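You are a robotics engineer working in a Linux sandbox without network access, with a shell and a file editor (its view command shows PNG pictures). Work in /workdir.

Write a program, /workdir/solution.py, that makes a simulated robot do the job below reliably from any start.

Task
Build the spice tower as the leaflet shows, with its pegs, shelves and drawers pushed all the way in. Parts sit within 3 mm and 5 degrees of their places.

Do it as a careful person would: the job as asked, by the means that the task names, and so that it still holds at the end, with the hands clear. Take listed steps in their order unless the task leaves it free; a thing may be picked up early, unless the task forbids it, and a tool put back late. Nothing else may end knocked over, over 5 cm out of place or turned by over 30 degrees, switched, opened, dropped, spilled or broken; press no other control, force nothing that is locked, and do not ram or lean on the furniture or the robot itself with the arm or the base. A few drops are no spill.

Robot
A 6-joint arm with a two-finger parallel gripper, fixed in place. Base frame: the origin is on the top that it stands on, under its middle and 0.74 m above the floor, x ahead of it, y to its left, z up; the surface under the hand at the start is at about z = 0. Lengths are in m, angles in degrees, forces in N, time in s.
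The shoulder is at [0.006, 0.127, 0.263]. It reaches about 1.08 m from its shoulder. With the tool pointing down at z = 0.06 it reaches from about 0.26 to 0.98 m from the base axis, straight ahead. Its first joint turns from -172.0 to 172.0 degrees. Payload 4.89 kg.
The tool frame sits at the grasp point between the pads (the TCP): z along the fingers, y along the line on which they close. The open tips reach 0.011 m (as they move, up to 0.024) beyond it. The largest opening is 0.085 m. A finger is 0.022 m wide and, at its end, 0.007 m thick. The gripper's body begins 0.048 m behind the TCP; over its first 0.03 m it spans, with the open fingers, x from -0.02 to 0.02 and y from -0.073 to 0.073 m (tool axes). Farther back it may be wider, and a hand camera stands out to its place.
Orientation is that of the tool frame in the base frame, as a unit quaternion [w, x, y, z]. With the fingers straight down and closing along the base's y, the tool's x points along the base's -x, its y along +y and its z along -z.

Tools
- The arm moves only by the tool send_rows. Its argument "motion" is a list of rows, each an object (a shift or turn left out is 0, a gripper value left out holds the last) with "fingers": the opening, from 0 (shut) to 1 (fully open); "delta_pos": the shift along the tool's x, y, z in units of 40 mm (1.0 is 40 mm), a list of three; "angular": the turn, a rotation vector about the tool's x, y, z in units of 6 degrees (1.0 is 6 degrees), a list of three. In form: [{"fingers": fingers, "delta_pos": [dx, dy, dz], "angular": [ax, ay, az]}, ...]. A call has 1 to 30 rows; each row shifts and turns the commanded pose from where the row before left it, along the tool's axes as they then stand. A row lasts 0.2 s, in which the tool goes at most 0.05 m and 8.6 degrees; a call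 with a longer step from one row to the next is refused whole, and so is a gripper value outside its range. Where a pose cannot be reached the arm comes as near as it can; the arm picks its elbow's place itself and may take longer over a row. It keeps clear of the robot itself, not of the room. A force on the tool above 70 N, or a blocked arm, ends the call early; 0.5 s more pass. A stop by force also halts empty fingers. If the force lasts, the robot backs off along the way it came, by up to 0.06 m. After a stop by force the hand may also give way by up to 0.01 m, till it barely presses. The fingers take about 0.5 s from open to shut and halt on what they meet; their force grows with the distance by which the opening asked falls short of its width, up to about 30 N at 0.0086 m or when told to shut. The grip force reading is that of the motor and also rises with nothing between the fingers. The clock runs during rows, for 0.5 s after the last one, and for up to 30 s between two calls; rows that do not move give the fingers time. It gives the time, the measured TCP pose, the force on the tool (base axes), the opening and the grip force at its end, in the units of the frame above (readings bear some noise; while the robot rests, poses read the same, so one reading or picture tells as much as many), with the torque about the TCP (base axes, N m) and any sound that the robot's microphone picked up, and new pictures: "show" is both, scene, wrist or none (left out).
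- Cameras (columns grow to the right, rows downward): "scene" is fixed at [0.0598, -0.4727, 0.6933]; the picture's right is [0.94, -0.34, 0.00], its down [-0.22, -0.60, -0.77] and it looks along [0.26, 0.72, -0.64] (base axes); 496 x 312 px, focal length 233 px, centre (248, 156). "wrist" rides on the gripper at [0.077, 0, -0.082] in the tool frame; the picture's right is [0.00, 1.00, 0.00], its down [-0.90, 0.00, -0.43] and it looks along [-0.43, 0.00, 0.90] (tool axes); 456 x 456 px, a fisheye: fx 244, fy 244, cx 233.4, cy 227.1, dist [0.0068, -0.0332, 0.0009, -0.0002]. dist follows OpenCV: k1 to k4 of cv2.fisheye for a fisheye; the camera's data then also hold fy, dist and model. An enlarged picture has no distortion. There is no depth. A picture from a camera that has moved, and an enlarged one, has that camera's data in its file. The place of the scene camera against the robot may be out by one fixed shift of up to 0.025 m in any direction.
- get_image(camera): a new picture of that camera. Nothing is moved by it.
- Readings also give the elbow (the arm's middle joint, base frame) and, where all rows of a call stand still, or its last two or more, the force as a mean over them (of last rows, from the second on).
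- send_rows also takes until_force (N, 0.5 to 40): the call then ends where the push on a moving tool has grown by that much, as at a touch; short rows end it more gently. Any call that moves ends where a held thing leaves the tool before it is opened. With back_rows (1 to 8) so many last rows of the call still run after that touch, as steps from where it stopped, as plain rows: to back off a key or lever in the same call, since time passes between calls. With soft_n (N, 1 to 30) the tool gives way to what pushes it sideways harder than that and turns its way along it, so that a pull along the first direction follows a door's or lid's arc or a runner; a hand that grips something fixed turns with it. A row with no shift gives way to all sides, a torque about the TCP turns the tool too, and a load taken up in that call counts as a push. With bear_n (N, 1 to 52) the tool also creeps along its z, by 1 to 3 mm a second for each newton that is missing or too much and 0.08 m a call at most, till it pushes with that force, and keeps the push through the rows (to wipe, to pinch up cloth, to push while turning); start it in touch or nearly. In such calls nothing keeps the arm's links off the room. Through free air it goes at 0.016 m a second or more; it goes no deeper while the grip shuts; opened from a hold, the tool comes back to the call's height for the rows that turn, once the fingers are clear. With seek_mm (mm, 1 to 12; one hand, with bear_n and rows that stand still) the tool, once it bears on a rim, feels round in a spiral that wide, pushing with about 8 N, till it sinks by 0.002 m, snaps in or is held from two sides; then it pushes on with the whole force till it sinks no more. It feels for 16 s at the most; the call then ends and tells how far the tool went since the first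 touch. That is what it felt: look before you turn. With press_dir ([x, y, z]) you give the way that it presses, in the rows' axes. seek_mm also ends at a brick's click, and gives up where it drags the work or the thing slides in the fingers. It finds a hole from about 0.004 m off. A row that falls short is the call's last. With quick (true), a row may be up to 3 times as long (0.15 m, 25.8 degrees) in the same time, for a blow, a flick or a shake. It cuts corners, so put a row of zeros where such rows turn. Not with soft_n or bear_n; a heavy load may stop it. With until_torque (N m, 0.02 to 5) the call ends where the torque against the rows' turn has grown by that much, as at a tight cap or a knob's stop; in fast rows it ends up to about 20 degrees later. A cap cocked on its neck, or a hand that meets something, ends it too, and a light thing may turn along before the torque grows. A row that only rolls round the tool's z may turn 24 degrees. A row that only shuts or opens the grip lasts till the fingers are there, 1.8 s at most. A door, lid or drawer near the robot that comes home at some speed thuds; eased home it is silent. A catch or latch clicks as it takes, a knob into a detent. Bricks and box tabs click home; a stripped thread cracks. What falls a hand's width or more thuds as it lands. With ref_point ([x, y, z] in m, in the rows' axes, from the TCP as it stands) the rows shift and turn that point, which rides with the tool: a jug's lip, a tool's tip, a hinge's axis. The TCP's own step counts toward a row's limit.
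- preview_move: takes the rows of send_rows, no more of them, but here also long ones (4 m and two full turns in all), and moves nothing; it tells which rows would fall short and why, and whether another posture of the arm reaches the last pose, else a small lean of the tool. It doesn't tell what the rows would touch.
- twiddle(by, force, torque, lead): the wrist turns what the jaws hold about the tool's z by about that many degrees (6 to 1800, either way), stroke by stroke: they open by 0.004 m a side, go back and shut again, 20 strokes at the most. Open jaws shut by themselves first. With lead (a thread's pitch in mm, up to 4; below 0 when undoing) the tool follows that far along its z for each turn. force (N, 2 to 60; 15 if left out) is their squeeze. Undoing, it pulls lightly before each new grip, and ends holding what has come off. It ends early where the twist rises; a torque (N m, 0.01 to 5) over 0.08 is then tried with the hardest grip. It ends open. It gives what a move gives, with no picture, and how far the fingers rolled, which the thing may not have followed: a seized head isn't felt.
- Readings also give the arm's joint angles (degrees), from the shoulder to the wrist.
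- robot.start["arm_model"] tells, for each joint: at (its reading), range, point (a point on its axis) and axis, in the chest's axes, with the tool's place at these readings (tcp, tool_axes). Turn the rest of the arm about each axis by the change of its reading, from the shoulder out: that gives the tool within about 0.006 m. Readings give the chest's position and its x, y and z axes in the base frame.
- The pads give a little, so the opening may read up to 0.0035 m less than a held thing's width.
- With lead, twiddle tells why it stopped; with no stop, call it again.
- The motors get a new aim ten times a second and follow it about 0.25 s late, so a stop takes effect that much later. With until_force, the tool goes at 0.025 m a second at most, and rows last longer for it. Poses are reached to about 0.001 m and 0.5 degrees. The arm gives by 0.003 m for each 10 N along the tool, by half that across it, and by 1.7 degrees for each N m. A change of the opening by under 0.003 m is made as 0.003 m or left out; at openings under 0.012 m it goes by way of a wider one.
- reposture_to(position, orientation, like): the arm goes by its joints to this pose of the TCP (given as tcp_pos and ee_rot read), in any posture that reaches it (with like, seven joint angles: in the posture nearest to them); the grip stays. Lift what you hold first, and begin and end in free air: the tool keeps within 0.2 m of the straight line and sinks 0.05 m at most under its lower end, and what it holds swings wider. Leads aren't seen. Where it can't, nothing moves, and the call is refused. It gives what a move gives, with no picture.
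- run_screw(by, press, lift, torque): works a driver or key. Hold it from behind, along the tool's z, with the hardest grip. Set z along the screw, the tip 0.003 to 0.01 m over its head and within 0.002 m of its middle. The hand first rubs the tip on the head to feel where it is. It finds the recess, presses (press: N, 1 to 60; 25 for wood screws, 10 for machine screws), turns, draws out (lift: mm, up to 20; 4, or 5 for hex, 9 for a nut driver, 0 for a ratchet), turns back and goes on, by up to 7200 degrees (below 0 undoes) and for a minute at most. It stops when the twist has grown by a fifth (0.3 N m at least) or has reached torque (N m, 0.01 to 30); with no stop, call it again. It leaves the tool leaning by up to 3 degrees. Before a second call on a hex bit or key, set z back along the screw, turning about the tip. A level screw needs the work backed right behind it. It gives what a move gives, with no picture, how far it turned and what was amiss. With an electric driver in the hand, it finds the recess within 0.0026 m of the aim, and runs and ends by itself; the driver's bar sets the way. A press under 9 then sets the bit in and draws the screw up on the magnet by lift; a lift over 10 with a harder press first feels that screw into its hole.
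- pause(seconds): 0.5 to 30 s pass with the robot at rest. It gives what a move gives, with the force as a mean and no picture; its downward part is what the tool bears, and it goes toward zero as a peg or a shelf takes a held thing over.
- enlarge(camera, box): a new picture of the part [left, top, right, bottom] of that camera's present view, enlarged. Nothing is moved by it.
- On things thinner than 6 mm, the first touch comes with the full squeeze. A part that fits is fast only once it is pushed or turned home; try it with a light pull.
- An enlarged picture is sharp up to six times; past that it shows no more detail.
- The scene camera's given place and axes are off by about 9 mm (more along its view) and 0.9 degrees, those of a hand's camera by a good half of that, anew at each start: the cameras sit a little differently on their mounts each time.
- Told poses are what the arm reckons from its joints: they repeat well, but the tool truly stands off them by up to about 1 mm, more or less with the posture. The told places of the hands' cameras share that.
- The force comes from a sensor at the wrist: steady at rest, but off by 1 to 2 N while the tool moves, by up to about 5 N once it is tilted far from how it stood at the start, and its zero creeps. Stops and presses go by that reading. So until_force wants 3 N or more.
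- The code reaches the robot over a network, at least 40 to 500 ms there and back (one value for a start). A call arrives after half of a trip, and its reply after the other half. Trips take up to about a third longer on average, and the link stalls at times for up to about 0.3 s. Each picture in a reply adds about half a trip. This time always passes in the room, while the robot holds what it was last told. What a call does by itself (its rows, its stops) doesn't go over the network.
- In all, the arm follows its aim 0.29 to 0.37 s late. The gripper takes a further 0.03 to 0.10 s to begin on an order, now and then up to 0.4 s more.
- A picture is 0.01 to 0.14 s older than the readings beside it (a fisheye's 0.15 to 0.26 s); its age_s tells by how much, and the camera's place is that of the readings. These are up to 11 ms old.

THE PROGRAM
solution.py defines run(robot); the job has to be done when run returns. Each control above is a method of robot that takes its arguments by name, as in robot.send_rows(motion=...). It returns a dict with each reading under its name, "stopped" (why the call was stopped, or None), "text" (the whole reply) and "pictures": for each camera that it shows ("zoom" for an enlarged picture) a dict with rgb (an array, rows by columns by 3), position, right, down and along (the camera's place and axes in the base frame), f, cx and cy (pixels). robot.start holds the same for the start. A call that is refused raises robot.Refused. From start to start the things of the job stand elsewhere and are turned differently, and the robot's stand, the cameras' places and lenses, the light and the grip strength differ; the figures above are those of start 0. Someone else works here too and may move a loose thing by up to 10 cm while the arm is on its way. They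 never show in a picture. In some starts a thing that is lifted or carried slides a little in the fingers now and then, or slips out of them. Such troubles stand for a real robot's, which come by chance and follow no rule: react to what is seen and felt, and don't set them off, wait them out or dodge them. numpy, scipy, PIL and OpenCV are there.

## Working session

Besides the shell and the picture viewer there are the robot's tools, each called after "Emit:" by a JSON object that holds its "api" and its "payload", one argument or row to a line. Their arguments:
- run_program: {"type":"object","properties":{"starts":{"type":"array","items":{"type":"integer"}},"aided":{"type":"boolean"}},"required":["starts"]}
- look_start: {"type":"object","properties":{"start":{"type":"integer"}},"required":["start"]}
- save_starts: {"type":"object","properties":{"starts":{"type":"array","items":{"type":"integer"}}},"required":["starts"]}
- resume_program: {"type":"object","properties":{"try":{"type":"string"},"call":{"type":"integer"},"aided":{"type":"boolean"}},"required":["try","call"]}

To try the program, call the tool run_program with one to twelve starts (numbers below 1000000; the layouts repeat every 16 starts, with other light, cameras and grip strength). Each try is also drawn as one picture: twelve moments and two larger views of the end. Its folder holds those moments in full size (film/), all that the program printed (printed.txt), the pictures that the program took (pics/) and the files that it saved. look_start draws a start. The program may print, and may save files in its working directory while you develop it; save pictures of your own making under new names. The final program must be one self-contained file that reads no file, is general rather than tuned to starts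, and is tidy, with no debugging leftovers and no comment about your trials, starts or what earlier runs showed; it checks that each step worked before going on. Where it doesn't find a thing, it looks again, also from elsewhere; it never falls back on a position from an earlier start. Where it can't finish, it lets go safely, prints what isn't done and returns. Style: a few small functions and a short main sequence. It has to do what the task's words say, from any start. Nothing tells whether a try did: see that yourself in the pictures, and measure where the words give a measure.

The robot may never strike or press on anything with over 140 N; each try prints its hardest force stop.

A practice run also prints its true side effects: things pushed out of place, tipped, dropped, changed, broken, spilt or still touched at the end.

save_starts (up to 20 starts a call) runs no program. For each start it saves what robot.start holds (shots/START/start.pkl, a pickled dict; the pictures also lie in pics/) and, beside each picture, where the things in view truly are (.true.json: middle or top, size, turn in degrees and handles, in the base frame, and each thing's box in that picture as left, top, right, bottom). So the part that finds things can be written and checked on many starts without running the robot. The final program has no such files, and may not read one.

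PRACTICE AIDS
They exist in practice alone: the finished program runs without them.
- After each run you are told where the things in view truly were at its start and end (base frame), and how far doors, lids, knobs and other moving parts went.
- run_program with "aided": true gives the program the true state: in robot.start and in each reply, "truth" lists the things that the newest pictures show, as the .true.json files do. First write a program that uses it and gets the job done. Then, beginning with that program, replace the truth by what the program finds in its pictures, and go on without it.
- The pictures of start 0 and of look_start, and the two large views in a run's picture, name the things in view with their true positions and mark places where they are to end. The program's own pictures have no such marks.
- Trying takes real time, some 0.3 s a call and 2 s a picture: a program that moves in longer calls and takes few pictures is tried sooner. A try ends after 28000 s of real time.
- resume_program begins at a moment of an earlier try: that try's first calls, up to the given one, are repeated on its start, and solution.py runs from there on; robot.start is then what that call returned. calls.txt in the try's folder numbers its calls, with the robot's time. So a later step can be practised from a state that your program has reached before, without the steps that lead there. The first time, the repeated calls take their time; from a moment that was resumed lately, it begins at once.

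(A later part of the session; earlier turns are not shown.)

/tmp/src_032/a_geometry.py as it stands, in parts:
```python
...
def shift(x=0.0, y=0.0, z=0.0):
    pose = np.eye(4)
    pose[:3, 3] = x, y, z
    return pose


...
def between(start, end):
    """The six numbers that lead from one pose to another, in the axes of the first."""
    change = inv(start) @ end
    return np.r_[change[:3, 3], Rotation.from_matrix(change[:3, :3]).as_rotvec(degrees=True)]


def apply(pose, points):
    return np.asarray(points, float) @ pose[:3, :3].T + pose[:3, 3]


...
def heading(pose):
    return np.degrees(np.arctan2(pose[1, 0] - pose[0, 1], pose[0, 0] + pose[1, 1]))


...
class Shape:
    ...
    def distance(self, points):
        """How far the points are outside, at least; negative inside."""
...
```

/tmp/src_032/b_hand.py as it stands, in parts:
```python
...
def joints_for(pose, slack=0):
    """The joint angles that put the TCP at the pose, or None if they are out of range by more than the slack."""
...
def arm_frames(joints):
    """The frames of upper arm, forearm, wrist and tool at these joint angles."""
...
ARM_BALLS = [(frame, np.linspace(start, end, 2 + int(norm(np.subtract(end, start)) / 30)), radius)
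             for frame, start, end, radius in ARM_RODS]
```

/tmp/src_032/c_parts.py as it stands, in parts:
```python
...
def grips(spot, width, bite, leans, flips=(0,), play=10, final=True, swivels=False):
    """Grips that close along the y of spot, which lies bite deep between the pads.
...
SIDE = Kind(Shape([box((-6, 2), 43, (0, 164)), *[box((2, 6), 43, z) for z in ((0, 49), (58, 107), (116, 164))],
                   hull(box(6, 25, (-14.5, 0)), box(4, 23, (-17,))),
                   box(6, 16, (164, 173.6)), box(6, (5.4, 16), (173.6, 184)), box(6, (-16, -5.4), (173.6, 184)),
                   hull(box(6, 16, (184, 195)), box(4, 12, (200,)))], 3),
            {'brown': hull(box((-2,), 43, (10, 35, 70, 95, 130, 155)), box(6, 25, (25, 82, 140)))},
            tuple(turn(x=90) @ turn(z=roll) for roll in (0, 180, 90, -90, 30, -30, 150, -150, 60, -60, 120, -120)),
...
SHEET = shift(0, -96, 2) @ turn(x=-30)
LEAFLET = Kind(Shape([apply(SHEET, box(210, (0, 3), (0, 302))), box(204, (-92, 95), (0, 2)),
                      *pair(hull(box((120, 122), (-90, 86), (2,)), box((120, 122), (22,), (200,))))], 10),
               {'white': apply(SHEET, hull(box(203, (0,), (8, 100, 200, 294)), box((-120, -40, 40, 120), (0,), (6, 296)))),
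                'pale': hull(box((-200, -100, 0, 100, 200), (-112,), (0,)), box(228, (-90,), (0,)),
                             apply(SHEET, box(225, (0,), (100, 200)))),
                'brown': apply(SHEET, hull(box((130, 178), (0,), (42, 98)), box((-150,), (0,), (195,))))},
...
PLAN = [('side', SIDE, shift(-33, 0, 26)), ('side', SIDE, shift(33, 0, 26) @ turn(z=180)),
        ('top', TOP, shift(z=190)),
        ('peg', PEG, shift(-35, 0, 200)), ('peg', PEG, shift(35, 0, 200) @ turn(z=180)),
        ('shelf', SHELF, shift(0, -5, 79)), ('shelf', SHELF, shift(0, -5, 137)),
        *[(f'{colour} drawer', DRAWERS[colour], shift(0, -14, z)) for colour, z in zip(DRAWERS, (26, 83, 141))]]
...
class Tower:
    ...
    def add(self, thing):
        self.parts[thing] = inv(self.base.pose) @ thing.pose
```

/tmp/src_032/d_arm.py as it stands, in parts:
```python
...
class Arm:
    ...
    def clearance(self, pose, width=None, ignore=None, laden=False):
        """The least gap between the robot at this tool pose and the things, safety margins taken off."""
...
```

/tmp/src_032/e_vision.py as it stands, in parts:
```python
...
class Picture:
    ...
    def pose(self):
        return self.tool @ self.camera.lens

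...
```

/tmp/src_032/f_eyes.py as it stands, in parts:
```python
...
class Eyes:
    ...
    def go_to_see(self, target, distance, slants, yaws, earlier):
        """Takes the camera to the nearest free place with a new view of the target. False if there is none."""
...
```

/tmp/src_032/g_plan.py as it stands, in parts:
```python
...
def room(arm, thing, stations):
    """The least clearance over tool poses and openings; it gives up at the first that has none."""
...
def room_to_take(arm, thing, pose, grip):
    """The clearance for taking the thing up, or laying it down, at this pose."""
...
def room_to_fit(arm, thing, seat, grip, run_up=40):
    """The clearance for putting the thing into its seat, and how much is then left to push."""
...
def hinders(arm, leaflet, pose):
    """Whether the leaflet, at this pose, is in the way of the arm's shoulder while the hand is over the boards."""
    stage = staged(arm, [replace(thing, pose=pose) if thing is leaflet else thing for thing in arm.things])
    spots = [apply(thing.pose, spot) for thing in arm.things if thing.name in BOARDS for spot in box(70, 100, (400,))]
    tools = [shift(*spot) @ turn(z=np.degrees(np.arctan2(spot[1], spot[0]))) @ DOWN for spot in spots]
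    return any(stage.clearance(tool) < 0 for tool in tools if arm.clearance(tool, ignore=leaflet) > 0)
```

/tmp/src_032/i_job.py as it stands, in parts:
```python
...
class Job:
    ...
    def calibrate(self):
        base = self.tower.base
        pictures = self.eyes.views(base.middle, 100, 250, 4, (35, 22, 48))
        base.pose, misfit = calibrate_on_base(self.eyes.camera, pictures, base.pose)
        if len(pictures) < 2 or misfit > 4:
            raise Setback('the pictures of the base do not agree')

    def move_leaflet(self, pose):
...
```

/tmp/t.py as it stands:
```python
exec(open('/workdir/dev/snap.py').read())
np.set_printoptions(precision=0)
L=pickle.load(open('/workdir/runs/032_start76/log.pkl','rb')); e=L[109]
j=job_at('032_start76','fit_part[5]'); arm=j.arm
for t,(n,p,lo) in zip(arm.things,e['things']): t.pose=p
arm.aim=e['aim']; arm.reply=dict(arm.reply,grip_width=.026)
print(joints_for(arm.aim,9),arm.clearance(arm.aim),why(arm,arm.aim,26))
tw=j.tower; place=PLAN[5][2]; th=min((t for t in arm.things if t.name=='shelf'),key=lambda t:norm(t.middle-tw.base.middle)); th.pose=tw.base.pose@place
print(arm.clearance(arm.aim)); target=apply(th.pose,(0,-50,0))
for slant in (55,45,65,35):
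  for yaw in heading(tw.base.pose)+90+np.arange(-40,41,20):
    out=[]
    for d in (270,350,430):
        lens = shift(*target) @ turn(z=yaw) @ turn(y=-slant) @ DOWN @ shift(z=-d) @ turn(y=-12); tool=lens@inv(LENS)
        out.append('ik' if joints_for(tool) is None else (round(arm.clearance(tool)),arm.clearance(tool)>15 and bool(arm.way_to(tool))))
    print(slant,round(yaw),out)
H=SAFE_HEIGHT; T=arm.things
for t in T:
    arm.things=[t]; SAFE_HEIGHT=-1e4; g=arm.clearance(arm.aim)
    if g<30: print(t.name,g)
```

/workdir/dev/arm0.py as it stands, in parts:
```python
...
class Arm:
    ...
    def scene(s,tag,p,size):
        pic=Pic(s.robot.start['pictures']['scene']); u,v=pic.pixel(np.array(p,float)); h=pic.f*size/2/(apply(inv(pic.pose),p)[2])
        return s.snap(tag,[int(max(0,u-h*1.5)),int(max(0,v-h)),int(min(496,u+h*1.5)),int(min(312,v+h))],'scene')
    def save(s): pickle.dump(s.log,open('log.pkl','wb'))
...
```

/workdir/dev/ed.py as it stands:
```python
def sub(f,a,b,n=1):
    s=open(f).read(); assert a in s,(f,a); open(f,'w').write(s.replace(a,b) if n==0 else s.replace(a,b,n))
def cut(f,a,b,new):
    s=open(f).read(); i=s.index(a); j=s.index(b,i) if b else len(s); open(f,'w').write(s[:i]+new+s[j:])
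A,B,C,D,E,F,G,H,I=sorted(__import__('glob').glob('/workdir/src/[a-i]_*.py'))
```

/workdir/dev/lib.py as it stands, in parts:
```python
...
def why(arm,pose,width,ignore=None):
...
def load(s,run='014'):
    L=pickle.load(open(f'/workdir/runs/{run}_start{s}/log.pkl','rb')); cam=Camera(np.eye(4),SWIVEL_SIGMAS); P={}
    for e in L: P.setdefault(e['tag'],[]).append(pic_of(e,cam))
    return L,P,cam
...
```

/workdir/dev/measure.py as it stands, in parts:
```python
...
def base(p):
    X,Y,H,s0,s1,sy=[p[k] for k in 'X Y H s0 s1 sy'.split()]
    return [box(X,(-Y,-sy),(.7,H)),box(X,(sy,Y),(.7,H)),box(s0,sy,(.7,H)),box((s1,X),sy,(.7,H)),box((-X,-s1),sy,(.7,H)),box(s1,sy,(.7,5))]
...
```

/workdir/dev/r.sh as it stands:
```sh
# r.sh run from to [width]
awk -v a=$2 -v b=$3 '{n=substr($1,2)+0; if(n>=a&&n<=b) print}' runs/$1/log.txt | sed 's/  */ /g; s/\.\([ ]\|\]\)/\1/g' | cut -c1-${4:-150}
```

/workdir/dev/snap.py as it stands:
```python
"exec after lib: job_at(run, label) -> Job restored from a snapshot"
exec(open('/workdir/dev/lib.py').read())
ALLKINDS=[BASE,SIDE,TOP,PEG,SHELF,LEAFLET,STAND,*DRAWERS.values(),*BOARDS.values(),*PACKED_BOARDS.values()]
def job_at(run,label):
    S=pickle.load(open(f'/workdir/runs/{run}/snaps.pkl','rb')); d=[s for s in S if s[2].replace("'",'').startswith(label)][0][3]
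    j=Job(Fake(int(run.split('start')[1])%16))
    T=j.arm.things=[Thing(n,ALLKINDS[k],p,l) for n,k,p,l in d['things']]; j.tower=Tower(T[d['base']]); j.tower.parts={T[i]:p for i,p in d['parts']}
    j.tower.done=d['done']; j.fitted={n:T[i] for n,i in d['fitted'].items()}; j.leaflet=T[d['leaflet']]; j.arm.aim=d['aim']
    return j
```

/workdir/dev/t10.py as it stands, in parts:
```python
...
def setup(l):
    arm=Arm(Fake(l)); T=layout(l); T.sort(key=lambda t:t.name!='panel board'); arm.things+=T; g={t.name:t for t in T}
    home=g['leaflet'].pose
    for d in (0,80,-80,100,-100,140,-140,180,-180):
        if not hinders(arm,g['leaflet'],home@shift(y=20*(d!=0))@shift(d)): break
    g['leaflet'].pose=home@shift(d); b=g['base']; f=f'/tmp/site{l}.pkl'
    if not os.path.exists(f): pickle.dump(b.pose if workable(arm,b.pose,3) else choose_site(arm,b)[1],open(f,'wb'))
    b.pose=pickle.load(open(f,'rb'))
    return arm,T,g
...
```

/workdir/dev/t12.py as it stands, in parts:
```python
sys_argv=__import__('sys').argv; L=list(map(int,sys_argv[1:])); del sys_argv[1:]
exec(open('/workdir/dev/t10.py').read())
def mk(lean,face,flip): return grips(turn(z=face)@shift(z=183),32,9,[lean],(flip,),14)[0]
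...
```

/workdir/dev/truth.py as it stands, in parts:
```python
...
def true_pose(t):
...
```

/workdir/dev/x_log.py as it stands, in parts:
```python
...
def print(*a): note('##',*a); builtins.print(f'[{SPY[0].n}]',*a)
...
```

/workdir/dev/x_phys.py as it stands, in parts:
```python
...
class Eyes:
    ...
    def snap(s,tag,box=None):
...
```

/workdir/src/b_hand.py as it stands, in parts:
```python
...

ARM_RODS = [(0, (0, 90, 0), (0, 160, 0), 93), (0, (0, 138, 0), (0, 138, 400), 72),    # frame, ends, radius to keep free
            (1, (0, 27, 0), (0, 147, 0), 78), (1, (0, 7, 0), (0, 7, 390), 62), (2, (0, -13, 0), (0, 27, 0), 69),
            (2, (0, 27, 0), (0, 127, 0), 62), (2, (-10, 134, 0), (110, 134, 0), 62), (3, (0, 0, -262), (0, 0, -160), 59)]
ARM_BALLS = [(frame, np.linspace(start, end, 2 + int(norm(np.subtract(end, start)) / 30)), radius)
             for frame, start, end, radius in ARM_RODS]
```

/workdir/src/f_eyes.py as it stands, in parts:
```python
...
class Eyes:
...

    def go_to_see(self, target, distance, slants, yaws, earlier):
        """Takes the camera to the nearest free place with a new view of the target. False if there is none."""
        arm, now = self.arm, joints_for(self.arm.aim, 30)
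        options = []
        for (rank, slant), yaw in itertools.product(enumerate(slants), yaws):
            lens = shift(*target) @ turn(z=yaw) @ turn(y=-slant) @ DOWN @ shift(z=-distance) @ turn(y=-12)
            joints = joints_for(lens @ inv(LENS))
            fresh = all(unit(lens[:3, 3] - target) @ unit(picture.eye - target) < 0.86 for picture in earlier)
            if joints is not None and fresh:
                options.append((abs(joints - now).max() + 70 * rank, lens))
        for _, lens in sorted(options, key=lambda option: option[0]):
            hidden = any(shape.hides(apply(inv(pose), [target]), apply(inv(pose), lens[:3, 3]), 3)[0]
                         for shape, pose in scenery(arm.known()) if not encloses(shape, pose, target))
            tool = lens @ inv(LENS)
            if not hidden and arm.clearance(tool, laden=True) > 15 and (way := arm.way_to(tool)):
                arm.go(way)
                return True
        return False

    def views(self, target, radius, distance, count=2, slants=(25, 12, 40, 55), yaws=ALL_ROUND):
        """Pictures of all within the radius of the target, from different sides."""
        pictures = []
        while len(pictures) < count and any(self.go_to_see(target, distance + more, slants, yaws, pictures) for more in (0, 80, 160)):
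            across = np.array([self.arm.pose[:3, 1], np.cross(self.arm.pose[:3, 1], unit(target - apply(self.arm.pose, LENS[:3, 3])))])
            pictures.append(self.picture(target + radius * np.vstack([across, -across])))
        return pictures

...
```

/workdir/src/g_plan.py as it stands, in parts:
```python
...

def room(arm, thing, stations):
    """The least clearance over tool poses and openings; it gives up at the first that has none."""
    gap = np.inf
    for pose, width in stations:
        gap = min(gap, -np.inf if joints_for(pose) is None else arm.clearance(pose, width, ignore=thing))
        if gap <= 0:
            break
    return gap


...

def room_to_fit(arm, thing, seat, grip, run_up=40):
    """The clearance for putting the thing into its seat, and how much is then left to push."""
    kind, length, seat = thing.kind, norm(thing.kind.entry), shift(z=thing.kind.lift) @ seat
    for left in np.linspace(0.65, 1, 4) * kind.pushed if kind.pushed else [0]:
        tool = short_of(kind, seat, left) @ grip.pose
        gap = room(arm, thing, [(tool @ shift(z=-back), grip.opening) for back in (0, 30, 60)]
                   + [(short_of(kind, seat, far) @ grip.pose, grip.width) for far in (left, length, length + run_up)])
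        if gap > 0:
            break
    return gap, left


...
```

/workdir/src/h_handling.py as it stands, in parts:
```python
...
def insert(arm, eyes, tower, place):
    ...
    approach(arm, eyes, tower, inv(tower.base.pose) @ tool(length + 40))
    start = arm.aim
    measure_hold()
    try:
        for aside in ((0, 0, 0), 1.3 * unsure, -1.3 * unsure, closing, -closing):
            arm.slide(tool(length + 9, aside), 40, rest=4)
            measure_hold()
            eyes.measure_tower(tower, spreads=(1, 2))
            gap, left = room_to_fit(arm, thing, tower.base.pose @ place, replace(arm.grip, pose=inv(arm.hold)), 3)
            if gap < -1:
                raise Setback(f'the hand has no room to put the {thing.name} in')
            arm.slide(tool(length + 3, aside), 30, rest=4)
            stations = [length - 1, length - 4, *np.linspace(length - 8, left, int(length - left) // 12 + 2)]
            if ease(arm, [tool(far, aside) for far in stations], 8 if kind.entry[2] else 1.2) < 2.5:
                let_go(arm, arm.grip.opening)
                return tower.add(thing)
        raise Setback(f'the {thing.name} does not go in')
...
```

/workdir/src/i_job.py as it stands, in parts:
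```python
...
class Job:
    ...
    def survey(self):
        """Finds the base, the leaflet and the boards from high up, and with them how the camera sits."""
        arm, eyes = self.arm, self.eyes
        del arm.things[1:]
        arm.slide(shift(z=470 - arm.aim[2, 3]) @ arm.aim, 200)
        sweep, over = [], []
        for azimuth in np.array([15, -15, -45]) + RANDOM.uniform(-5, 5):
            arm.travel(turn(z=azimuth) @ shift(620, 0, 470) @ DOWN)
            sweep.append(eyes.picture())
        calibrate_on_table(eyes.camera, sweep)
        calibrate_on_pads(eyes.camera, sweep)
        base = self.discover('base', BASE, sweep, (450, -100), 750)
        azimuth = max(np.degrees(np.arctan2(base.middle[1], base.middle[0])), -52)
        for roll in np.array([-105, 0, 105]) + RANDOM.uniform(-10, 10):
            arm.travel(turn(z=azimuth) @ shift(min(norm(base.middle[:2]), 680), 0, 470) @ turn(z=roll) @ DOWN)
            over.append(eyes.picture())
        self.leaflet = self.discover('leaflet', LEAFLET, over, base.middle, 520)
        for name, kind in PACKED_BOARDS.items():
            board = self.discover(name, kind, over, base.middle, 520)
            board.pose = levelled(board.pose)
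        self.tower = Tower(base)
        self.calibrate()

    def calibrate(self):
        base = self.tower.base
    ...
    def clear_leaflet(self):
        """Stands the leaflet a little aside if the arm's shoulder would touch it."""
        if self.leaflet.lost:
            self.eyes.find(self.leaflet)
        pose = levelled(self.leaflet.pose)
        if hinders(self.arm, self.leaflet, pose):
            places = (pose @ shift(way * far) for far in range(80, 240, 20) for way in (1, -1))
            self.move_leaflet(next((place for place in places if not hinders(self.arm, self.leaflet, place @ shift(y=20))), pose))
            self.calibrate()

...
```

```bash
cd /workdir && sed -i "s/fit_part\[5\]/g[5]/" /tmp/t.py && python3 /tmp/t.py; cat > /tmp/t2.py <<'EOF'
exec(open('/workdir/dev/snap.py').read())
np.set_printoptions(precision=1)
L=pickle.load(open('/workdir/runs/032_start66/log.pkl','rb')); e=L[90]
j=job_at('032_start66','g[1]'); arm=j.arm
for i in (84,90):
    e=L[i]
    for t,(n,p,lo) in zip(arm.things,e['things']): t.pose=p
    th=[t for t in arm.things if t.name=='side' and t not in j.tower.parts][0]
    g=SIDE.grips[6] if i==84 else replace(SIDE.grips[6],pose=inv(e['hold']))
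    seat=j.tower.base.pose@PLAN[1][2]
    for k in (0,2,4,6,8): print(k,room_to_fit(arm,th,seat,SIDE.grips[k]),room_to_take(arm,th,th.pose,SIDE.grips[k]))
    for b in (0,30,60): p=seat@g.pose@shift(z=-b); print(i,joints_for(p,9),round(arm.clearance(p,22,th),1),why(arm,p,22,th))
EOF
python3 /tmp/t2.py
```

```text
[-105.   25.  126.  137.   54. -113.] 1.464419533414457 
1.464419533414457
55 -37 [(-20, np.False_), (-21, np.False_), (-17, np.False_)]
55 -17 [(-28, np.False_), (-62, np.False_), (-89, np.False_)]
55 3 [(-4, np.False_), (-34, np.False_), (-54, np.False_)]
55 23 [(1, np.False_), (-3, np.False_), (-22, np.False_)]
55 43 [(4, np.False_), (2, np.False_), (1, np.False_)]
45 -37 [(3, np.False_), (-18, np.False_), (-26, np.False_)]
45 -17 [(1, np.False_), (-25, np.False_), (-57, np.False_)]
45 3 [(2, np.False_), (-2, np.False_), (-28, np.False_)]
45 23 [(3, np.False_), (1, np.False_), (1, np.False_)]
45 43 [(8, np.False_), (4, np.False_), (2, np.False_)]
65 -37 ['ik', (-13, np.False_), (-75, np.False_)]
65 -17 [(-54, np.False_), (-80, np.False_), (-76, np.False_)]
65 3 [(-27, np.False_), (-56, np.False_), (-75, np.False_)]
65 23 [(0, np.False_), (-19, np.False_), (-36, np.False_)]
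65 43 [(2, np.False_), (-8, np.False_), (-59, np.False_)]
35 -37 [(13, np.False_), (5, np.False_), (-6, np.False_)]
35 -17 [(8, np.False_), (3, np.False_), (-1, np.False_)]
35 3 [(8, np.False_), (3, np.False_), (1, np.False_)]
35 23 [(10, np.False_), (5, np.False_), (2, np.False_)]
35 43 [(14, np.False_), (10, np.False_), (6, np.False_)]
stand 11.002417583912248
leaflet 1.464419533414457
0 (np.float64(14.170105889938606), 0) -inf
2 (np.float64(14.14548763058596), 0) 0.06243603073232862
4 (np.float64(14.020001798655889), 0) -inf
6 (np.float64(6.360850741347406), 0) 27.76255334231523
8 (-inf, 0) 30.846514620956675
84 [-46.1  62.3  43.   49.3 130.9 156.1] 13.9 
84 [-44.8  66.7  32.3  42.3 129.8 157.1] 33.4 
84 [-43.5  74.1  15.2  32.1 128.7 158. ] 6.4 
0 (np.float64(14.170105889938606), 0) -inf
2 (np.float64(14.145487630585949), 0) 0.38586146790861164
4 (np.float64(14.02000179865591), 0) -inf
6 (np.float64(3.352243681226298), 0) 27.541484137326755
8 (-inf, 0) 30.74036844460428
90 [-46.4  62.5  42.5  48.9 130.5 156.4] 14.1 
90 [-45.1  66.9  31.6  41.8 129.3 157.3] 31.7 
90 [-43.8  74.9  13.5  31.1 128.3 158.2] 2.4 ik[(3, 14)]
```

```bash
cd /workdir && cat > /tmp/t3.py <<'EOF'
exec(open('/workdir/dev/lib.py').read())
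np.set_printoptions(precision=0)
def gap(pose,q):
    fr=arm_frames(q); return min((LEAFLET.shape.distance(apply(inv(pose)@fr[k],c))-r).min() for k,c,r in ARM_BALLS)
seen=set()
for d in sorted(glob.glob('/workdir/runs/032_*'))+sorted(glob.glob('/workdir/runs/031_*'))+sorted(glob.glob('/workdir/runs/028_*')):
    l=int(d.split('start')[1])%16
    if l in seen: continue
    seen.add(l)
    L=pickle.load(open(d+'/log.pkl','rb')); home=[p for n,p,lo in L[12]['things'] if n=='leaflet'][0]
    G=[]
    for e in L[45:-14]:
        P=[p for n,p,lo in e['things'] if n=='leaflet'][0]; q=joints_for(e['T'],12); G.append((gap(P,q),*q[:3]))
    G=np.array(G); k=G[:,0].argmin()
    sweep=[min(gap(home@shift(s),[a,b,110,110,90,0]) for a in range(-108,-60,6) for b in (10,30)) for s in (0,80,100,120,140,160,180)]
    print(l,'home',home[:2,3],round(heading(home)),'moved',between(home,P)[:2],'min',G[k],'n<15',(G[:,0]<15).sum(),'sweep',np.array(sweep))
EOF
python3 /tmp/t3.py | sort -n
```

```text
0 home [480. 220.] 54 moved [-0.  0.] min [ 17. -12.  67.  35.] n<15 0 sweep [ 11.  80.  98. 117. 136. 155. 174.]
1 home [ 133. -571.] 100 moved [-0. -0.] min [ 15. -77.  42.  98.] n<15 1 sweep [-60. -60. -60. -60. -60. -60. -60.]
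2 home [ 508. -184.] -6 moved [ 0. -0.] min [  5. -54.  70.  39.] n<15 7 sweep [ 15.  90. 109. 129. 148. 167. 167.]
3 home [ 464. -184.] 4 moved [-0.  0.] min [  4. -35.  79.  27.] n<15 5 sweep [  6.  54.  69.  86. 104. 121. 140.]
4 home [ 464. -172.] 7 moved [0. 0.] min [  8. -58.  71.  26.] n<15 1 sweep [  7.  48.  64.  80.  97. 114. 132.]
5 home [ 400. -124.] 2 moved [129.  -4.] min [  15. -104.   15.  134.] n<15 2 sweep [-69. -32. -14.   5.  25.  44.  63.]
6 home [ 442. -177.] 7 moved [0. 0.] min [  8. -45.  75.  18.] n<15 2 sweep [  4.  34.  48.  63.  79.  96. 114.]
7 home [ 457. -181.] -7 moved [81. -1.] min [ 17. -45.  70.  38.] n<15 0 sweep [-24.  47.  66.  85. 104. 124. 143.]
8 home [ 375. -169.] -6 moved [143.  -3.] min [ 11. -62.  42. 126.] n<15 1 sweep [-47. -28. -13.   4.  22.  41.  60.]
9 home [ 176. -485.] 84 moved [0. 0.] min [ 14. -71.  43. 101.] n<15 1 sweep [-56. -56. -56. -56. -56. -56. -49.]
10 home [ 136. -515.] 104 moved [0. 0.] min [  3. -78.  44.  92.] n<15 2 sweep [-49. -49. -49. -49. -49. -49. -49.]
11 home [ 379. -124.] 2 moved [146.  -4.] min [   8. -105.   21.  127.] n<15 31 sweep [-69. -51. -33. -15.   5.  24.  43.]
12 home [ 387. -124.] -5 moved [125.  -2.] min [   2. -106.   26.  110.] n<15 10 sweep [-89. -41. -22.  -2.  17.  37.  57.]
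13 home [ 495. -133.] 0 moved [84. -1.] min [  3. -23.  67.  48.] n<15 2 sweep [-15.  62.  82. 101. 121. 140. 160.]
14 home [ 419. -181.] -6 moved [85. -2.] min [  3. -34.  78.  29.] n<15 2 sweep [-38.  13.  30.  48.  67.  86. 105.]
15 home [ 460. -182.] 0 moved [-0.  0.] min [  9. -55.  70.  30.] n<15 2 sweep [ -8.  47.  64.  82. 100. 118. 137.]
```

```bash
cd /workdir && dev/r.sh 032_start67 412 470 170; dev/r.sh 032_start67 128 200 150 | head -24
```

```text
[415 p132 t936] spot green drawer True [0.35] [ 781 -555 31] err[-0.6 -0.7 -0.6] tilt 0.4/0
[415 p132 t936] take green drawer 0
[418 p133 t947] confirm green drawer [44.39] [ 0.1 0.1 -0.6 -0.4 -0 0 ] err[-0.8 -0.9 -1.1] tilt 0.1/0
[420 p133 t952] ## text the upper arm leant on something, up to 13 N
[420 p133 t952] ease 0.17 off [-0.4 0.3 -0.1 -0 0.1 0.2] F [-0.2 -0.1 -0.1]
[421 p134 t952] confirm green drawer [24.3] [-0.1 0.8 -0 -0.2 0.1 -0.1] err[-1.2 -1.7 -1.2] tilt 0.3/0
[422 p134 t954] ## text the upper arm leant on something, up to 13 N
[423 p134 t956] ## text the upper arm leant on something, up to 10 N
[423 p134 t956] ## Setback: the green drawer did not come up as it should.
[423 p134 t956] lay_down
[425 p135 t960] hold [27.25, 28.26, 28.25, 28.26, 28.27] [-0.1 -0 0 0 0.6 -0 ] err[-0.8 -0.8 -0.5] tilt 0.7/1
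[427 p135 t964] ## text the upper arm leant on something, up to 7 N
[427 p135 t964] ease 3.60 off [-0.4 0.2 -0.2 -0 0 0.2] F [ 0.1 0.1 -0.2]
[428 p135 t965] ## text the upper arm leant on something, up to 10 N
[429 p135 t967] done w 76.30
[429 p135 t967] STEP 7 green drawer cpu 192.48
[433 p137 t974] spot green drawer True [0.35] [ 781 -556 33] err[-0.3 -0.5 -0.7] tilt 0.3/0
[433 p137 t974] take green drawer 0
[436 p138 t984] confirm green drawer [43.39] [ 0.1 0.7 -0.4 -0.3 -0 0 ] err[-0.8 -1.2 -1.1] tilt 0.1/0
[438 p138 t989] ## text the upper arm leant on something, up to 34 N
[438 p138 t989] ease 1.47 off [ 0 -0 0 0 -0 0] F [-0.2 0.1 -0.2]
[439 p139 t989] confirm green drawer [30.32] [-0.3 0.5 -0.3 0.1 -0 -0.1] err[-0.7 -1.7 -1.5] tilt 0.1/0
[440 p139 t992] ## text the upper arm leant on something, up to 33 N
[441 p139 t993] ## text the upper arm leant on something, up to 12 N
[441 p139 t993] ## Setback: the green drawer did not come up as it should.
[441 p139 t993] lay_down
[443 p140 t997] hold [30.26, 32.26, 29.26, 30.26, 33.26] [ 0.1 0 0.5 0.1 0.6 -0.1] err[-0.9 -0.5 -0.5] tilt 0.4/0
[444 p140 t999] ## text the upper arm leant on something, up to 11 N
[445 p140 t1002] ## text the upper arm leant on something, up to 31 N
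[445 p140 t1002] ease 6.26 off [ 0 -0 0 0 0 -0] F [-0.2 0 -0.6]
[446 p140 t1003] ## text the upper arm leant on something, up to 30 N
[447 p140 t1005] ## text the upper arm leant on something, up to 38 N
[447 p140 t1005] done w 76.30
[447 p140 t1005] STEP 7 green drawer cpu 200.75
[451 p142 t1012] spot green drawer True [0.37] [ 782 -558 34] err[-1.1 -0.7 -0.5] tilt 0.5/0
[451 p142 t1012] take green drawer 1
[454 p143 t1020] confirm green drawer [42.47] [ 0.1 -0.1 -0.4 -0.4 -0.2 -0 ] err[-1.2 -0.8 -0.9] tilt 0.3/0
[456 p143 t1025] ease -0.32 off [-0.2 -0.1 0.2 0.2 -0.1 -0 ] F [-0.2 0.3 -0.1]
[457 p144 t1025] confirm green drawer [37.37] [ 0.2 1 -0.2 -0.1 -0.1 -0.1] err[-1.8 -1.6 -1.1] tilt 0.3/0
[460 p145 t1029] hold [33.34, 35.33, 36.35, 36.33, 39.34] [-0.7 0.1 0.7 0.3 0 -0.2] err[-0.9 -1.2 -0.5] tilt 0.6/0
[460 p145 t1029] insert
[462 p146 t1034] tower [53.06, 53.06] [ 0.1 -0 -0.2 0.1 -0.1 0.2] err[-0.7 -0 -0.6] tilt 0.0/0
[463 p147 t1034] hold [36.35, 37.35, 36.33, 37.34, 37.34] [-0.7 0.1 0.6 0.3 0.1 -0.2] err[-2.2 -0.2 -0.7] tilt 0.3/1
[465 p148 t1037] hold [35.35, 35.35, 35.35, 35.35, 35.34] [-0.8 0.2 0.6 0.4 0.1 -0.2] err[-2.4 -0.2 -0.9] tilt 0.3/1
[466 p149 t1037] tower [46.06, 46.06] [-0.2 -0.1 0.1 -0 -0 0 ] err[-0.6 -0.2 -0.5] tilt 0.0/0
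[128 p51 t358] confirm side [48.26] [-0 -0.3 -0.5 -0.2 0.1 0.1] err[-0.4 0.4 -0 ] tilt 89.9/90
[130 p51 t363] ease -0.12 off [0.3 0.2 0.1 0.1 0.2 0 ] F [-0.1 0.6 0.4]
[131 p52 t363] confirm side [42.22] [ 0 -0.2 -0 -0.1 -0.1 0.1] err[-0.5 0.6 -0.1] tilt 90.0/90
[134 p53 t366] hold [48.21, 47.21, 48.2, 48.21, 48.22] [-0.2 0 -0.1 -0.1 -0.3 0.1] err[-0.5 0.9 -0.7] tilt 89.6/90
[134 p53 t366] insert
[135 p53 t369] stop stopped in row 5: the held thing left the tool; the commande None
[135 p53 t369] done w 0.00
[135 p53 t369] ## Setback: the side slipped out of the fingers.
[135 p53 t369] STEP 0 side cpu 119.72
[139 p55 t377] spot side False [0.29] [ 244 -441 48] 
[147 p59 t415] spot side True [0.48] [ 221 -408 14] err[ 0.4 0.1 -0.7] tilt 81.0/81
[147 p59 t415] take side 0
[150 p60 t426] confirm side [52.26] [-0.1 -0.2 -0.2 -0.1 -0.1 -0 ] err[ 0.2 0.4 -0.7] tilt 81.1/81
[152 p60 t431] ease -0.14 off [ 0.1 -0.2 0.1 0.1 0.2 -0 ] F [-0.3 -0.1 0.1]
[153 p61 t431] confirm side [50.24] [-0 -0.1 -0.1 -0.1 0.1 0 ] err[ 0.1 0.3 -0.7] tilt 81.2/81
[156 p62 t435] hold [47.26, 47.22, 47.21, 47.24, 47.21] [-0.1 0.1 -0 0.2 -0.2 0.2] err[-0.1 0.3 -0.5] tilt 81.0/81
[156 p62 t435] insert
[158 p63 t442] tower [39.52, 38.52] [-0.6 -0.2 -0.4 -0.2 0.1 -0.3] err[ 0.4 -0.6 -1 ] tilt 0.1/0
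[159 p64 t442] hold [48.23, 48.23, 48.22, 48.23, 43.22] [-0.2 0.1 0.1 -0.1 -0.2 0.2] err[-0.1 0.3 -0.7] tilt 0.3/0
[161 p65 t445] hold [47.22, 47.22, 48.22, 47.22, 48.21] [-0.3 0 0.2 -0.1 -0.2 0.1] err[-0.9 -0.4 -1.2] tilt 0.4/0
[162 p66 t445] tower [43.46, 43.46] [-0.2 -0.3 0.3 -0 -0 -0.2] err[ 0.8 -0.7 -0.7] tilt 0.0/0
[168 p66 t457] ease 0.17 off [-0.1 0.3 -0 0 0.1 0.1] F [-0.4 -0.1 -0.6] [-0.5 -0.3 -0.1] [-0.2 -0.5 -0.2] [-0.8 0.2 -0.4] [-0.4 0 0.1]
[170 p66 t460] done w 22.30
[174 p68 t468] tower [33.51, 33.51] [ 0.6 -0 0.5 0 -0 -0.2] err[-0.4 -0.1 -0.2] tilt 0.0/0
```

```bash
cd /workdir && grep -c "leant" runs/03[12]_*/log.txt | grep -v ":0"; cat > /tmp/t4.py <<'EOF'
exec(open('/workdir/dev/lib.py').read())
np.set_printoptions(precision=1)
L=pickle.load(open('/workdir/runs/032_start67/log.pkl','rb'))
for i in (133,134,135,139,140,144):
    e=L[i]; q=joints_for(e['T'],12); fr=arm_frames(q); P=[p for n,p,lo in e['things'] if n=='leaflet'][0]
    out=[]
    for k,c,r in ARM_BALLS:
        d=LEAFLET.shape.distance(apply(inv(P)@fr[k],c)); j=d.argmin()
        if d[j]-r<40: out.append((k,c[j].round().tolist(),round(d[j]),r,apply(inv(P)@fr[k],c[j]).round().tolist()))
    print(i,q,out,[t['centre'] for t in e['truth'] if 'leaflet' in t['name']])
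print(P[:3,3],heading(P),apply(P,LEAFLET.shape.middle),LEAFLET.shape.low,LEAFLET.shape.high)
print([t for t in L[5]['truth'] if 'leaflet' in t['name']])
print(pickle.load(open('/workdir/shots/3/start.pkl','rb'))['arm_model'])
EOF
python3 /tmp/t4.py; ls runs/032_start67 runs/032_start67/film
```

```text
runs/032_start67/log.txt:12
133 [-32.7  75.8  26.  103.9 125.1  86.3] [(0, [0.0, 138.0, 400.0], 103, 72, [2.0, 92.0, 361.0]), (1, [0.0, 99.0, 0.0], 104, 78, [-1.0, 46.0, 367.0])] []
134 [-35.   78.6  27.8 110.2 124.7  83.9] [(0, [0.0, 138.0, 400.0], 80, 72, [1.0, 73.0, 342.0]), (1, [0.0, 123.0, 0.0], 84, 78, [10.0, 46.0, 347.0])] []
135 [-35.1  76.8  27.7 108.2 124.7  83.8] [(0, [0.0, 138.0, 371.0], 91, 72, [-23.0, 92.0, 347.0]), (1, [0.0, 123.0, 0.0], 96, 78, [8.0, 47.0, 360.0])] []
139 [-35.1  78.8  27.  109.6 124.6  83.6] [(0, [0.0, 138.0, 400.0], 78, 72, [1.0, 72.0, 340.0]), (1, [0.0, 123.0, 0.0], 82, 78, [11.0, 45.0, 345.0])] []
140 [-35.   77.   27.4 108.2 125.   83.6] [(0, [0.0, 138.0, 371.0], 90, 72, [-23.0, 92.0, 346.0]), (1, [0.0, 123.0, 0.0], 95, 78, [9.0, 48.0, 358.0])] []
144 [-37.4  77.5  26.6 107.4 114.7  82. ] [(0, [0.0, 138.0, 371.0], 82, 72, [-28.0, 76.0, 343.0]), (1, [0.0, 147.0, 0.0], 91, 78, [18.0, 49.0, 355.0])] []
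[ 464.2 -184.3    0.1] 3.59168015278442 [ 464.2 -185.1  131.9] [-210.  -96.    0.] [210.   95.  263.5]
[]
{'at': [-32.19, -14.06, 0.0, 123.5, 109.6, 90.08, -32.44], 'range': [[-170.0, 170.0], [-95.0, 112.0], [0.0, 0.0], [2.0, 164.0], [-66.0, 273.0], [-170.0, 170.0], [-175.0, 175.0]], 'point': [[0.06, 0.0, 0.0], [0.1335, 0.1168, 0.0], [0.1335, 0.1168, 0.0], [-0.0237, 0.0609, 0.4123], [0.2892, -0.136, 0.2818], [0.3568, -0.0285, 0.2818], [0.4416, -0.082, 0.1821]], 'axis': [[0.0, 0.0, 1.0], [0.5327, 0.8463, 0.0], [0.0, 0.0, 0.0], [0.5327, 0.8463, 0.0], [-0.5327, -0.8463, 0.0], [-0.8463, 0.5327, -0.0028], [0.0016, -0.0027, -1.0]], 'slides': [False, False, False, False, False, False, False], 'tcp': [0.4418, -0.0824, 0.04], 'tool_axes': [[-1.0, -0.0044, -0.0016], [-0.0044, 1.0, -0.0027], [0.0016, -0.0027, -1.0]]}
runs/032_start67:
calls.txt
film
film.png
log.pkl
log.txt
pics
printed.txt
snaps.pkl
solution.py

runs/032_start67/film:
00_0s.png
01_54s.png
02_95s.png
03_178s.png
04_264s.png
05_330s.png
06_457s.png
07_567s.png
08_785s.png
09_1080s.png
10_1198s.png
11_1365s.png
```

```bash
cd /workdir && cat > /tmp/t5.py <<'EOF'
exec(open('/workdir/dev/lib.py').read())
np.set_printoptions(precision=0)
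edge=apply(SHEET,np.c_[np.linspace(-210,210,211),np.full(211,1.5),np.full(211,302)])
def prof(fr,P):
    "for lateral bands of the link: the nearest |x| of the leaflet's top edge"
    loc=apply(inv(fr)@P,edge); return loc
rows=[]
for d in sorted(glob.glob('/workdir/runs/03[12]_*')+glob.glob('/workdir/runs/028_*')+glob.glob('/workdir/runs/024_*')):
    L=pickle.load(open(d+'/log.pkl','rb'))
    for i,e in enumerate(L):
        P=[p for n,p,lo in e['things'] if n=='leaflet' and not lo]; q=joints_for(e['T'],12)
        if not P or q is None or e['load']=='leaflet': continue
        fr=arm_frames(q)
        loc=prof(fr[0],P[0]); m=(loc[:,2]>60)&(loc[:,2]<425)
        r=[abs(loc[m&(abs(loc[:,1]-y)<8),0]).min(initial=999) for y in (55,70,85,100,138,175,190,205,220)]
        if min(r[1:-1])<80: rows.append((min(r[1:-1]),d[14:],i,q[:3],np.array(r)))
for r in sorted(rows,key=lambda r:r[0])[:24]: print(*r[1:])
EOF
python3 /tmp/t5.py; grep -n "leant" runs/028_*/log.txt | head
```

```text
028_start3 177 [-48.  77.  32.] [52. 55. 57. 60. 67. 73. 75. 78. 80.]
028_start51 146 [-48.  77.  33.] [53. 56. 58. 61. 68. 74. 77. 80. 82.]
032_start78 161 [-34.  78.  29.] [ 51.  57.  63.  69. 999. 999. 999. 999. 999.]
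024_start55 159 [-62.  73.  23.] [999. 999. 999. 999. 999. 999. 999.  58.  61.]
024_start62 188 [-34.  78.  29.] [ 53.  59.  65.  71. 999. 999. 999. 999. 999.]
028_start1046 159 [-60.  73.  21.] [999.  59.  60.  62.  66.  71.  73.  75.  77.]
028_start50 167 [-63.  73.  25.] [999. 999. 999. 999. 999.  61.  64.  67.  70.]
032_start67 139 [-35.  79.  27.] [ 59.  63.  67.  70.  79. 999. 999. 999. 999.]
028_start3 178 [-48.  75.  33.] [60. 63. 66. 69. 77. 84. 87. 90. 93.]
028_start51 147 [-48.  75.  33.] [60. 63. 67. 69. 77. 85. 88. 91. 94.]
032_start67 134 [-35.  79.  28.] [ 60.  64.  68.  72.  81. 999. 999. 999. 999.]
024_start51 45 [-49.  74.  46.] [63. 65. 68. 71. 79. 87. 90. 93. 96.]
032_start66 178 [-39.  75.  41.] [999.  65.  68.  74.  89. 104. 110. 999. 999.]
031_start70 153 [-45.  75.  18.] [63. 66. 69. 72. 80. 87. 90. 93. 96.]
031_start67 46 [-49.  74.  46.] [64. 66. 69. 72. 80. 88. 91. 94. 97.]
032_start67 144 [-37.  78.  27.] [ 63.  66.  70.  74.  83.  92. 999. 999. 999.]
032_start67 46 [-49.  74.  46.] [64. 67. 70. 73. 81. 89. 92. 95. 98.]
032_start78 162 [-34.  76.  29.] [ 60.  67.  74.  81.  98. 999. 999. 999. 999.]
028_start50 148 [-39.  75.  40.] [999.  67.  68.  75.  90. 106. 112. 999. 999.]
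024_start60 130 [-51.  71.  28.] [999. 999. 999. 999. 999.  68.  73.  78.  82.]
024_start62 189 [-34.  76.  29.] [ 62.  68.  75.  82. 100. 999. 999. 999. 999.]
028_start1046 160 [-59.  71.  35.] [999.  69.  70.  72.  78.  84.  86.  88.  90.]
028_start14 373 [-43.  72.  29.] [999. 999.  69.  74.  89. 103. 109. 115. 121.]
028_start14 398 [-64.  69.  32.] [999. 999. 999. 999. 999.  69.  73.  76.  80.]
```

View /workdir/runs/032_start67/film/09_1080s.png

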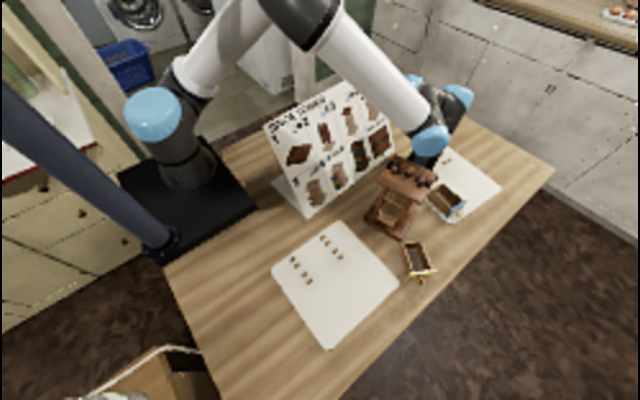

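```bash
cd /workdir && cp solution.py /tmp/solution_032.py && cat > solution.py <<'EOF'
from PIL import Image
def run(robot):
    r=robot.send_rows(motion=[{},{}],show='scene')
    print(r['text'][:1500])
    Image.fromarray(r['pictures']['scene']['rgb']).save('a.png')
    z=robot.enlarge(camera='scene',box=[200,20,400,160])
    Image.fromarray(z['pictures']['zoom']['rgb']).save('b.png')
    print([t for t in z['truth'] if 'leaflet' in t['name']])
EOF
```

```text
(no output)
```

Emit:
{"api": "resume_program", "payload": {
  "try": "032_start67",
  "call": 420,
  "aided": true
}}

```text
start 67: the program ran to its end; ended at 953 s after 2 calls; force stops 0; side effects: ch leaflet is still touched; picture: runs/033_start67/film.png
truly, at the start (base frame, m): spice tower base middle [0.457, -0.447, 0.013], turned 106.0 degrees; grooved side middle [0.21, -0.388, 0.051], turned 90.0 degrees; locking peg middle [0.351, -0.454, 0.007], turned -86.0 degrees; sliding shelf middle [0.666, -0.395, 0.024], turned -6.0 degrees; grooved side middle [0.21, -0.44, 0.051], turned 90.0 degrees; locking peg middle [0.321, -0.553, 0.017], turned -46.0 degrees; sliding shelf middle [0.775, -0.405, 0.024], turned -6.0 degrees; tower top middle [0.136, -0.585, 0.027], turned 29.0 degrees; green spice drawer middle [0.707, -0.535, 0.032], turned -6.0 degrees; yellow spice drawer middle [0.856, -0.589, 0.028], turned -29.0 degrees; blue spice drawer middle [0.62, -0.527, 0.032], turned -6.0 degrees; spice tower leaflet middle [0.465, -0.184, 0.133], turned 4.0 degrees
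truly, at the end (base frame, m): spice tower base middle [0.458, -0.447, 0.013], turned 106.0 degrees; grooved side middle [0.448, -0.416, 0.118], turned 106.0 degrees; locking peg middle [0.447, -0.413, 0.209], turned 106.0 degrees; sliding shelf middle [0.462, -0.446, 0.079], turned 106.0 degrees; grooved side middle [0.466, -0.479, 0.118], turned -74.0 degrees; locking peg middle [0.468, -0.483, 0.209], turned -74.0 degrees; sliding shelf middle [0.462, -0.446, 0.137], turned 106.0 degrees; tower top middle [0.457, -0.447, 0.209], turned 106.0 degrees; green spice drawer middle [0.782, -0.554, 0.032], turned 150.0 degrees; yellow spice drawer middle [0.398, -0.592, 0.024], turned -31.0 degrees; blue spice drawer middle [0.62, -0.527, 0.032], turned -6.0 degrees; tower drawer board middle [0.714, -0.473, 0.01], turned -6.0 degrees
time: 953.2
tcp_pos: [0.7997, -0.5231, 0.0454]
ee_rot: [0.153, 0.827, 0.476, -0.258]
contact_force: [0.5, 1.4, 0.5]
mean force: [0.44, 1.43, 0.66]
ft_torque: [-0.18, 0.03, 0.04]
grip_width: 0.076
grasp_force: 0.1
joint angles: [-35.0, 78.6, 0.0, 27.6, 110.1, 124.8, 83.9]
elbow: [0.4049, -0.2331, 0.347]
joints allow a turn about the tool's z of: [90.0, -260.0]
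the upper arm leant on something, up to 13 N
chest position: [0.0, 0.0001, 0.2629]
chest axes: [[1.0, 0.0, 0.0002], [0.0, 1.0, -0.0001], [-0.0002, 0.0001, 1.0]]
[]
```

```bash
cd /workdir && cp /tmp/solution_032.py solution.py; python3 -c "
import cv2,numpy as np
a=cv2.imread('runs/033_start67/a.png');b=cv2.imread('runs/033_start67/b.png')
a=cv2.resize(a,None,fx=1.6,fy=1.6);b=cv2.resize(b,None,fx=a.shape[0]/b.shape[0],fy=a.shape[0]/b.shape[0])
cv2.imwrite('view/a.png',np.hstack([a,b]))"; python3 - <<'EOF'
exec(open('/workdir/dev/lib.py').read())
print(arm_frames([-35,78.6,27.6,110.1,124.8,83.9])[1][:3,3])
import json
print([t for t in json.load(open(glob.glob('/workdir/shots/3/pics/*scene.true.json')[0])) if 'leaflet' in str(t)] if 1 else 0)
EOF
```

```text
[ 401.27 -238.96  347.  ]
[]
```

View /workdir/view/a.png

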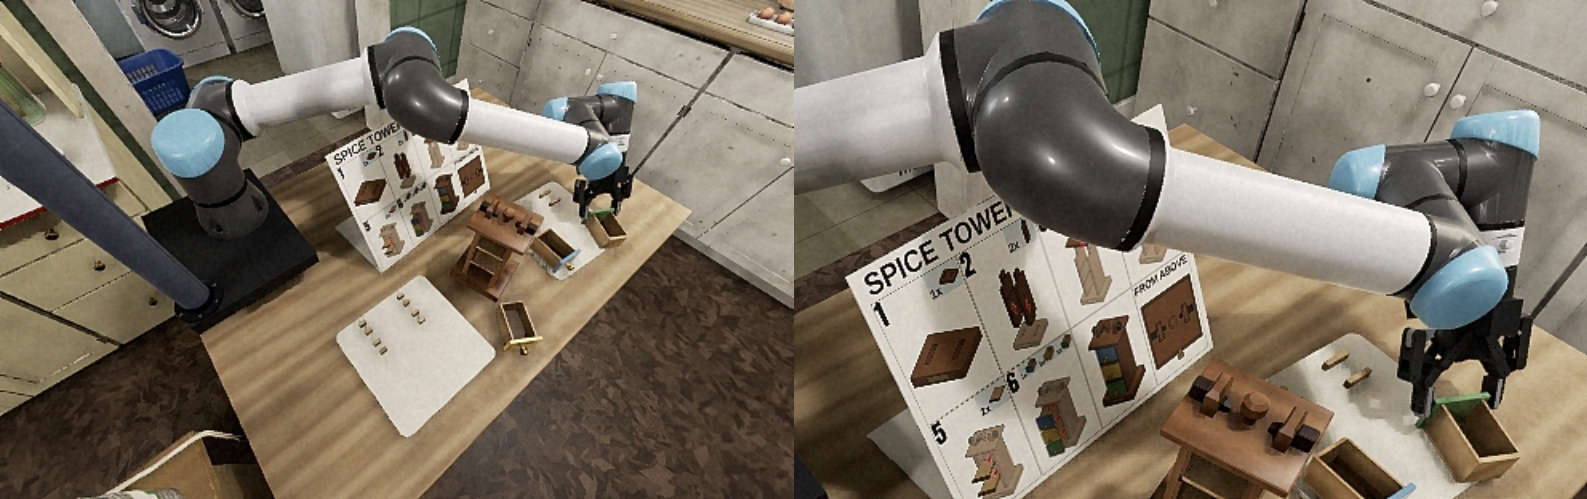

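```bash
cd /workdir && python3 - <<'EOF'
exec(open('dev/ed.py').read())
cut(B,"ARM_RODS = ","ARM_BALLS = ",'''ARM_RODS = [(0, (0, 90, 0), (0, 160, 0), 93), (0, (0, 138, 0), (0, 138, 400), 72),    # frame, ends, radius to keep free
            (1, (0, 50, 0), (0, 160, 0), 93), (1, (0, 15, 0), (0, 7, 110), 80), (1, (0, 7, 140), (0, 7, 390), 64),
            (2, (0, -13, 0), (0, 27, 0), 69), (2, (0, 27, 0), (0, 127, 0), 62), (2, (-10, 134, 0), (110, 134, 0), 62),
            (3, (0, 0, -262), (0, 0, -160), 59)]
''')
sub(F,"    def go_to_see(self, target, distance, slants, yaws, earlier):","    def go_to_see(self, target, distance, slants, yaws, earlier, room):")
sub(F,"arm.clearance(tool, laden=True) > 15 and","arm.clearance(tool, laden=True) > room and")
sub(F,"any(self.go_to_see(target, distance + more, slants, yaws, pictures) for more in (0, 80, 160)):",
"any(self.go_to_see(target, distance + more, slants, yaws, pictures, room)\n                                            for room in ([15] if pictures else [15, 2]) for more in (0, 80, 160)):")
sub(G,"def room(arm, thing, stations):","def room(arm, thing, stations, slack=0):")
sub(G,"joints_for(pose) is None else arm.clearance(pose, width, ignore=thing))","joints_for(pose, slack) is None else arm.clearance(pose, width, ignore=thing))")
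sub(G,"def room_to_fit(arm, thing, seat, grip, run_up=40):","def room_to_fit(arm, thing, seat, grip, run_up=40, slack=0):")
sub(G,"for far in (left, length, length + run_up)])","for far in (left, length, length + run_up)], slack)")
sub(H,"pose=inv(arm.hold)), 3)","pose=inv(arm.hold)), run_up=3, slack=4)")
cut(I,"            places = (pose @ shift(way * far)","            self.calibrate()\n\n    def return_leaflet",'''            places = (pose @ shift(way * (far + 30)) for far in range(60, 220, 20) for way in (1, -1)
                      if not hinders(self.arm, self.leaflet, pose @ shift(way * far, 20)))
            self.move_leaflet(next(places, pose))
''')
s=open('dev/t10.py').read()
a=s.index("    for d in (0,80,-80"); b=s.index("b=g['base']")
s=s[:a]+"    d=next(w*(f+30) for f in range(60,220,20) for w in (1,-1) if not hinders(arm,g['leaflet'],home@shift(w*f,20))) if hinders(arm,g['leaflet'],home) else 0\n    print(f'L{d}',end=' '); g['leaflet'].pose=home@shift(d); "+s[b:]
open('dev/t10.py','w').write(s)
EOF
rm /tmp/site*.pkl; (timeout 560 python3 dev/t10.py 0 10 0 1 2 3 4 5 6 7 > /tmp/a.txt 2>&1 &) ; timeout 560 python3 dev/t10.py 0 10 8 9 10 11 12 13 14 15; sleep 5; cat /tmp/a.txt
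```

```text
L150 8 e-pe104 e-pe43 si:G0 si:G6 to:G12 pe:G0 pe:G5 sh:G2 sh:G1 gr:G1 ye:r2G0 bl:G1 28
L0 9 e-pe104 e-pe43 si:G0 si:G6 to:G0 pe:G0 pe:G0 sh:G1 sh:G1 gr:G1 ye:r2G1 bl:G1 29
L0 10 e-pe0 si:G0 si:G8 to:G0 pe:G0 pe:G0 sh:G1 sh:G1 gr:G1 ye:G1 bl:G1 12
L170 11 si:G0 si:G6 to:G16 pe:G0 pe:G1 sh:G0 sh:r3G2 gr:G1 ye:r2G0 bl:G1 14
L170 12 si:G0 si:G6 to:r28G12 pe:G0 pe:G1 sh:G1 sh:r3G2 gr:G1 ye:G0 bl:G1 14
L90 13 si:G0 si:G6 to:G0 pe:G0 pe:G0 sh:G1 sh:r33Sr33G2 gr:G1 ye:r2G0 bl:G1 18
L110 14 e-pe174 si:G0 si:G6 to:G0 pe:G0 pe:G0 sh:G1 sh:r13G2 gr:r2G0 ye:r2G1 bl:G1 21
L0 15 e-pe34 si:G0 si:G0 to:G0 pe:G0 pe:G0 sh:G1 sh:G1 gr:r2G0 ye:r6G0 bl:r2G1 16
L0 0 e-pe43 e-pe12 si:G0 si:G6 to:G0 pe:G0 pe:G0 sh:G1 sh:G1 gr:r2G0 ye:G1 bl:r2G0 22
L0 1 e-pe0 si:G17 si:G8 to:G6 pe:G0 pe:G0 sh:G1 sh:G1 gr:G1 ye:G1 bl:G1 14
L0 2 e-pe82 si:G0 si:G2 to:G0 pe:G0 pe:G0 sh:G1 sh:G1 gr:r2G0 ye:r26G0 bl:G1 17
L0 3 e-pe43 e-ye16 si:G0 si:G2 to:G0 pe:G0 pe:G0 sh:G1 sh:G1 gr:r2G1 ye:G1 bl:G1 14
L0 4 e-pe12 si:G0 si:G6 to:G0 pe:G0 pe:G0 sh:G1 sh:G1 gr:r2G0 ye:r8G0 bl:r2G1 16
L150 5 si:G0 si:G2 to:G0 pe:G0 pe:G1 sh:G2 sh:G0 gr:G1 ye:r2G0 bl:G1 11
L0 6 e-pe12 si:G0 si:G2 to:G0 pe:G0 pe:G0 sh:G1 sh:G1 gr:r2G0 ye:G0 bl:r2G1 13
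L90 7 e-pe12 si:G0 si:G6 to:G0 pe:G0 pe:G0 sh:G1 sh:G1 gr:r2G0 ye:r14G0 bl:G1 13
```

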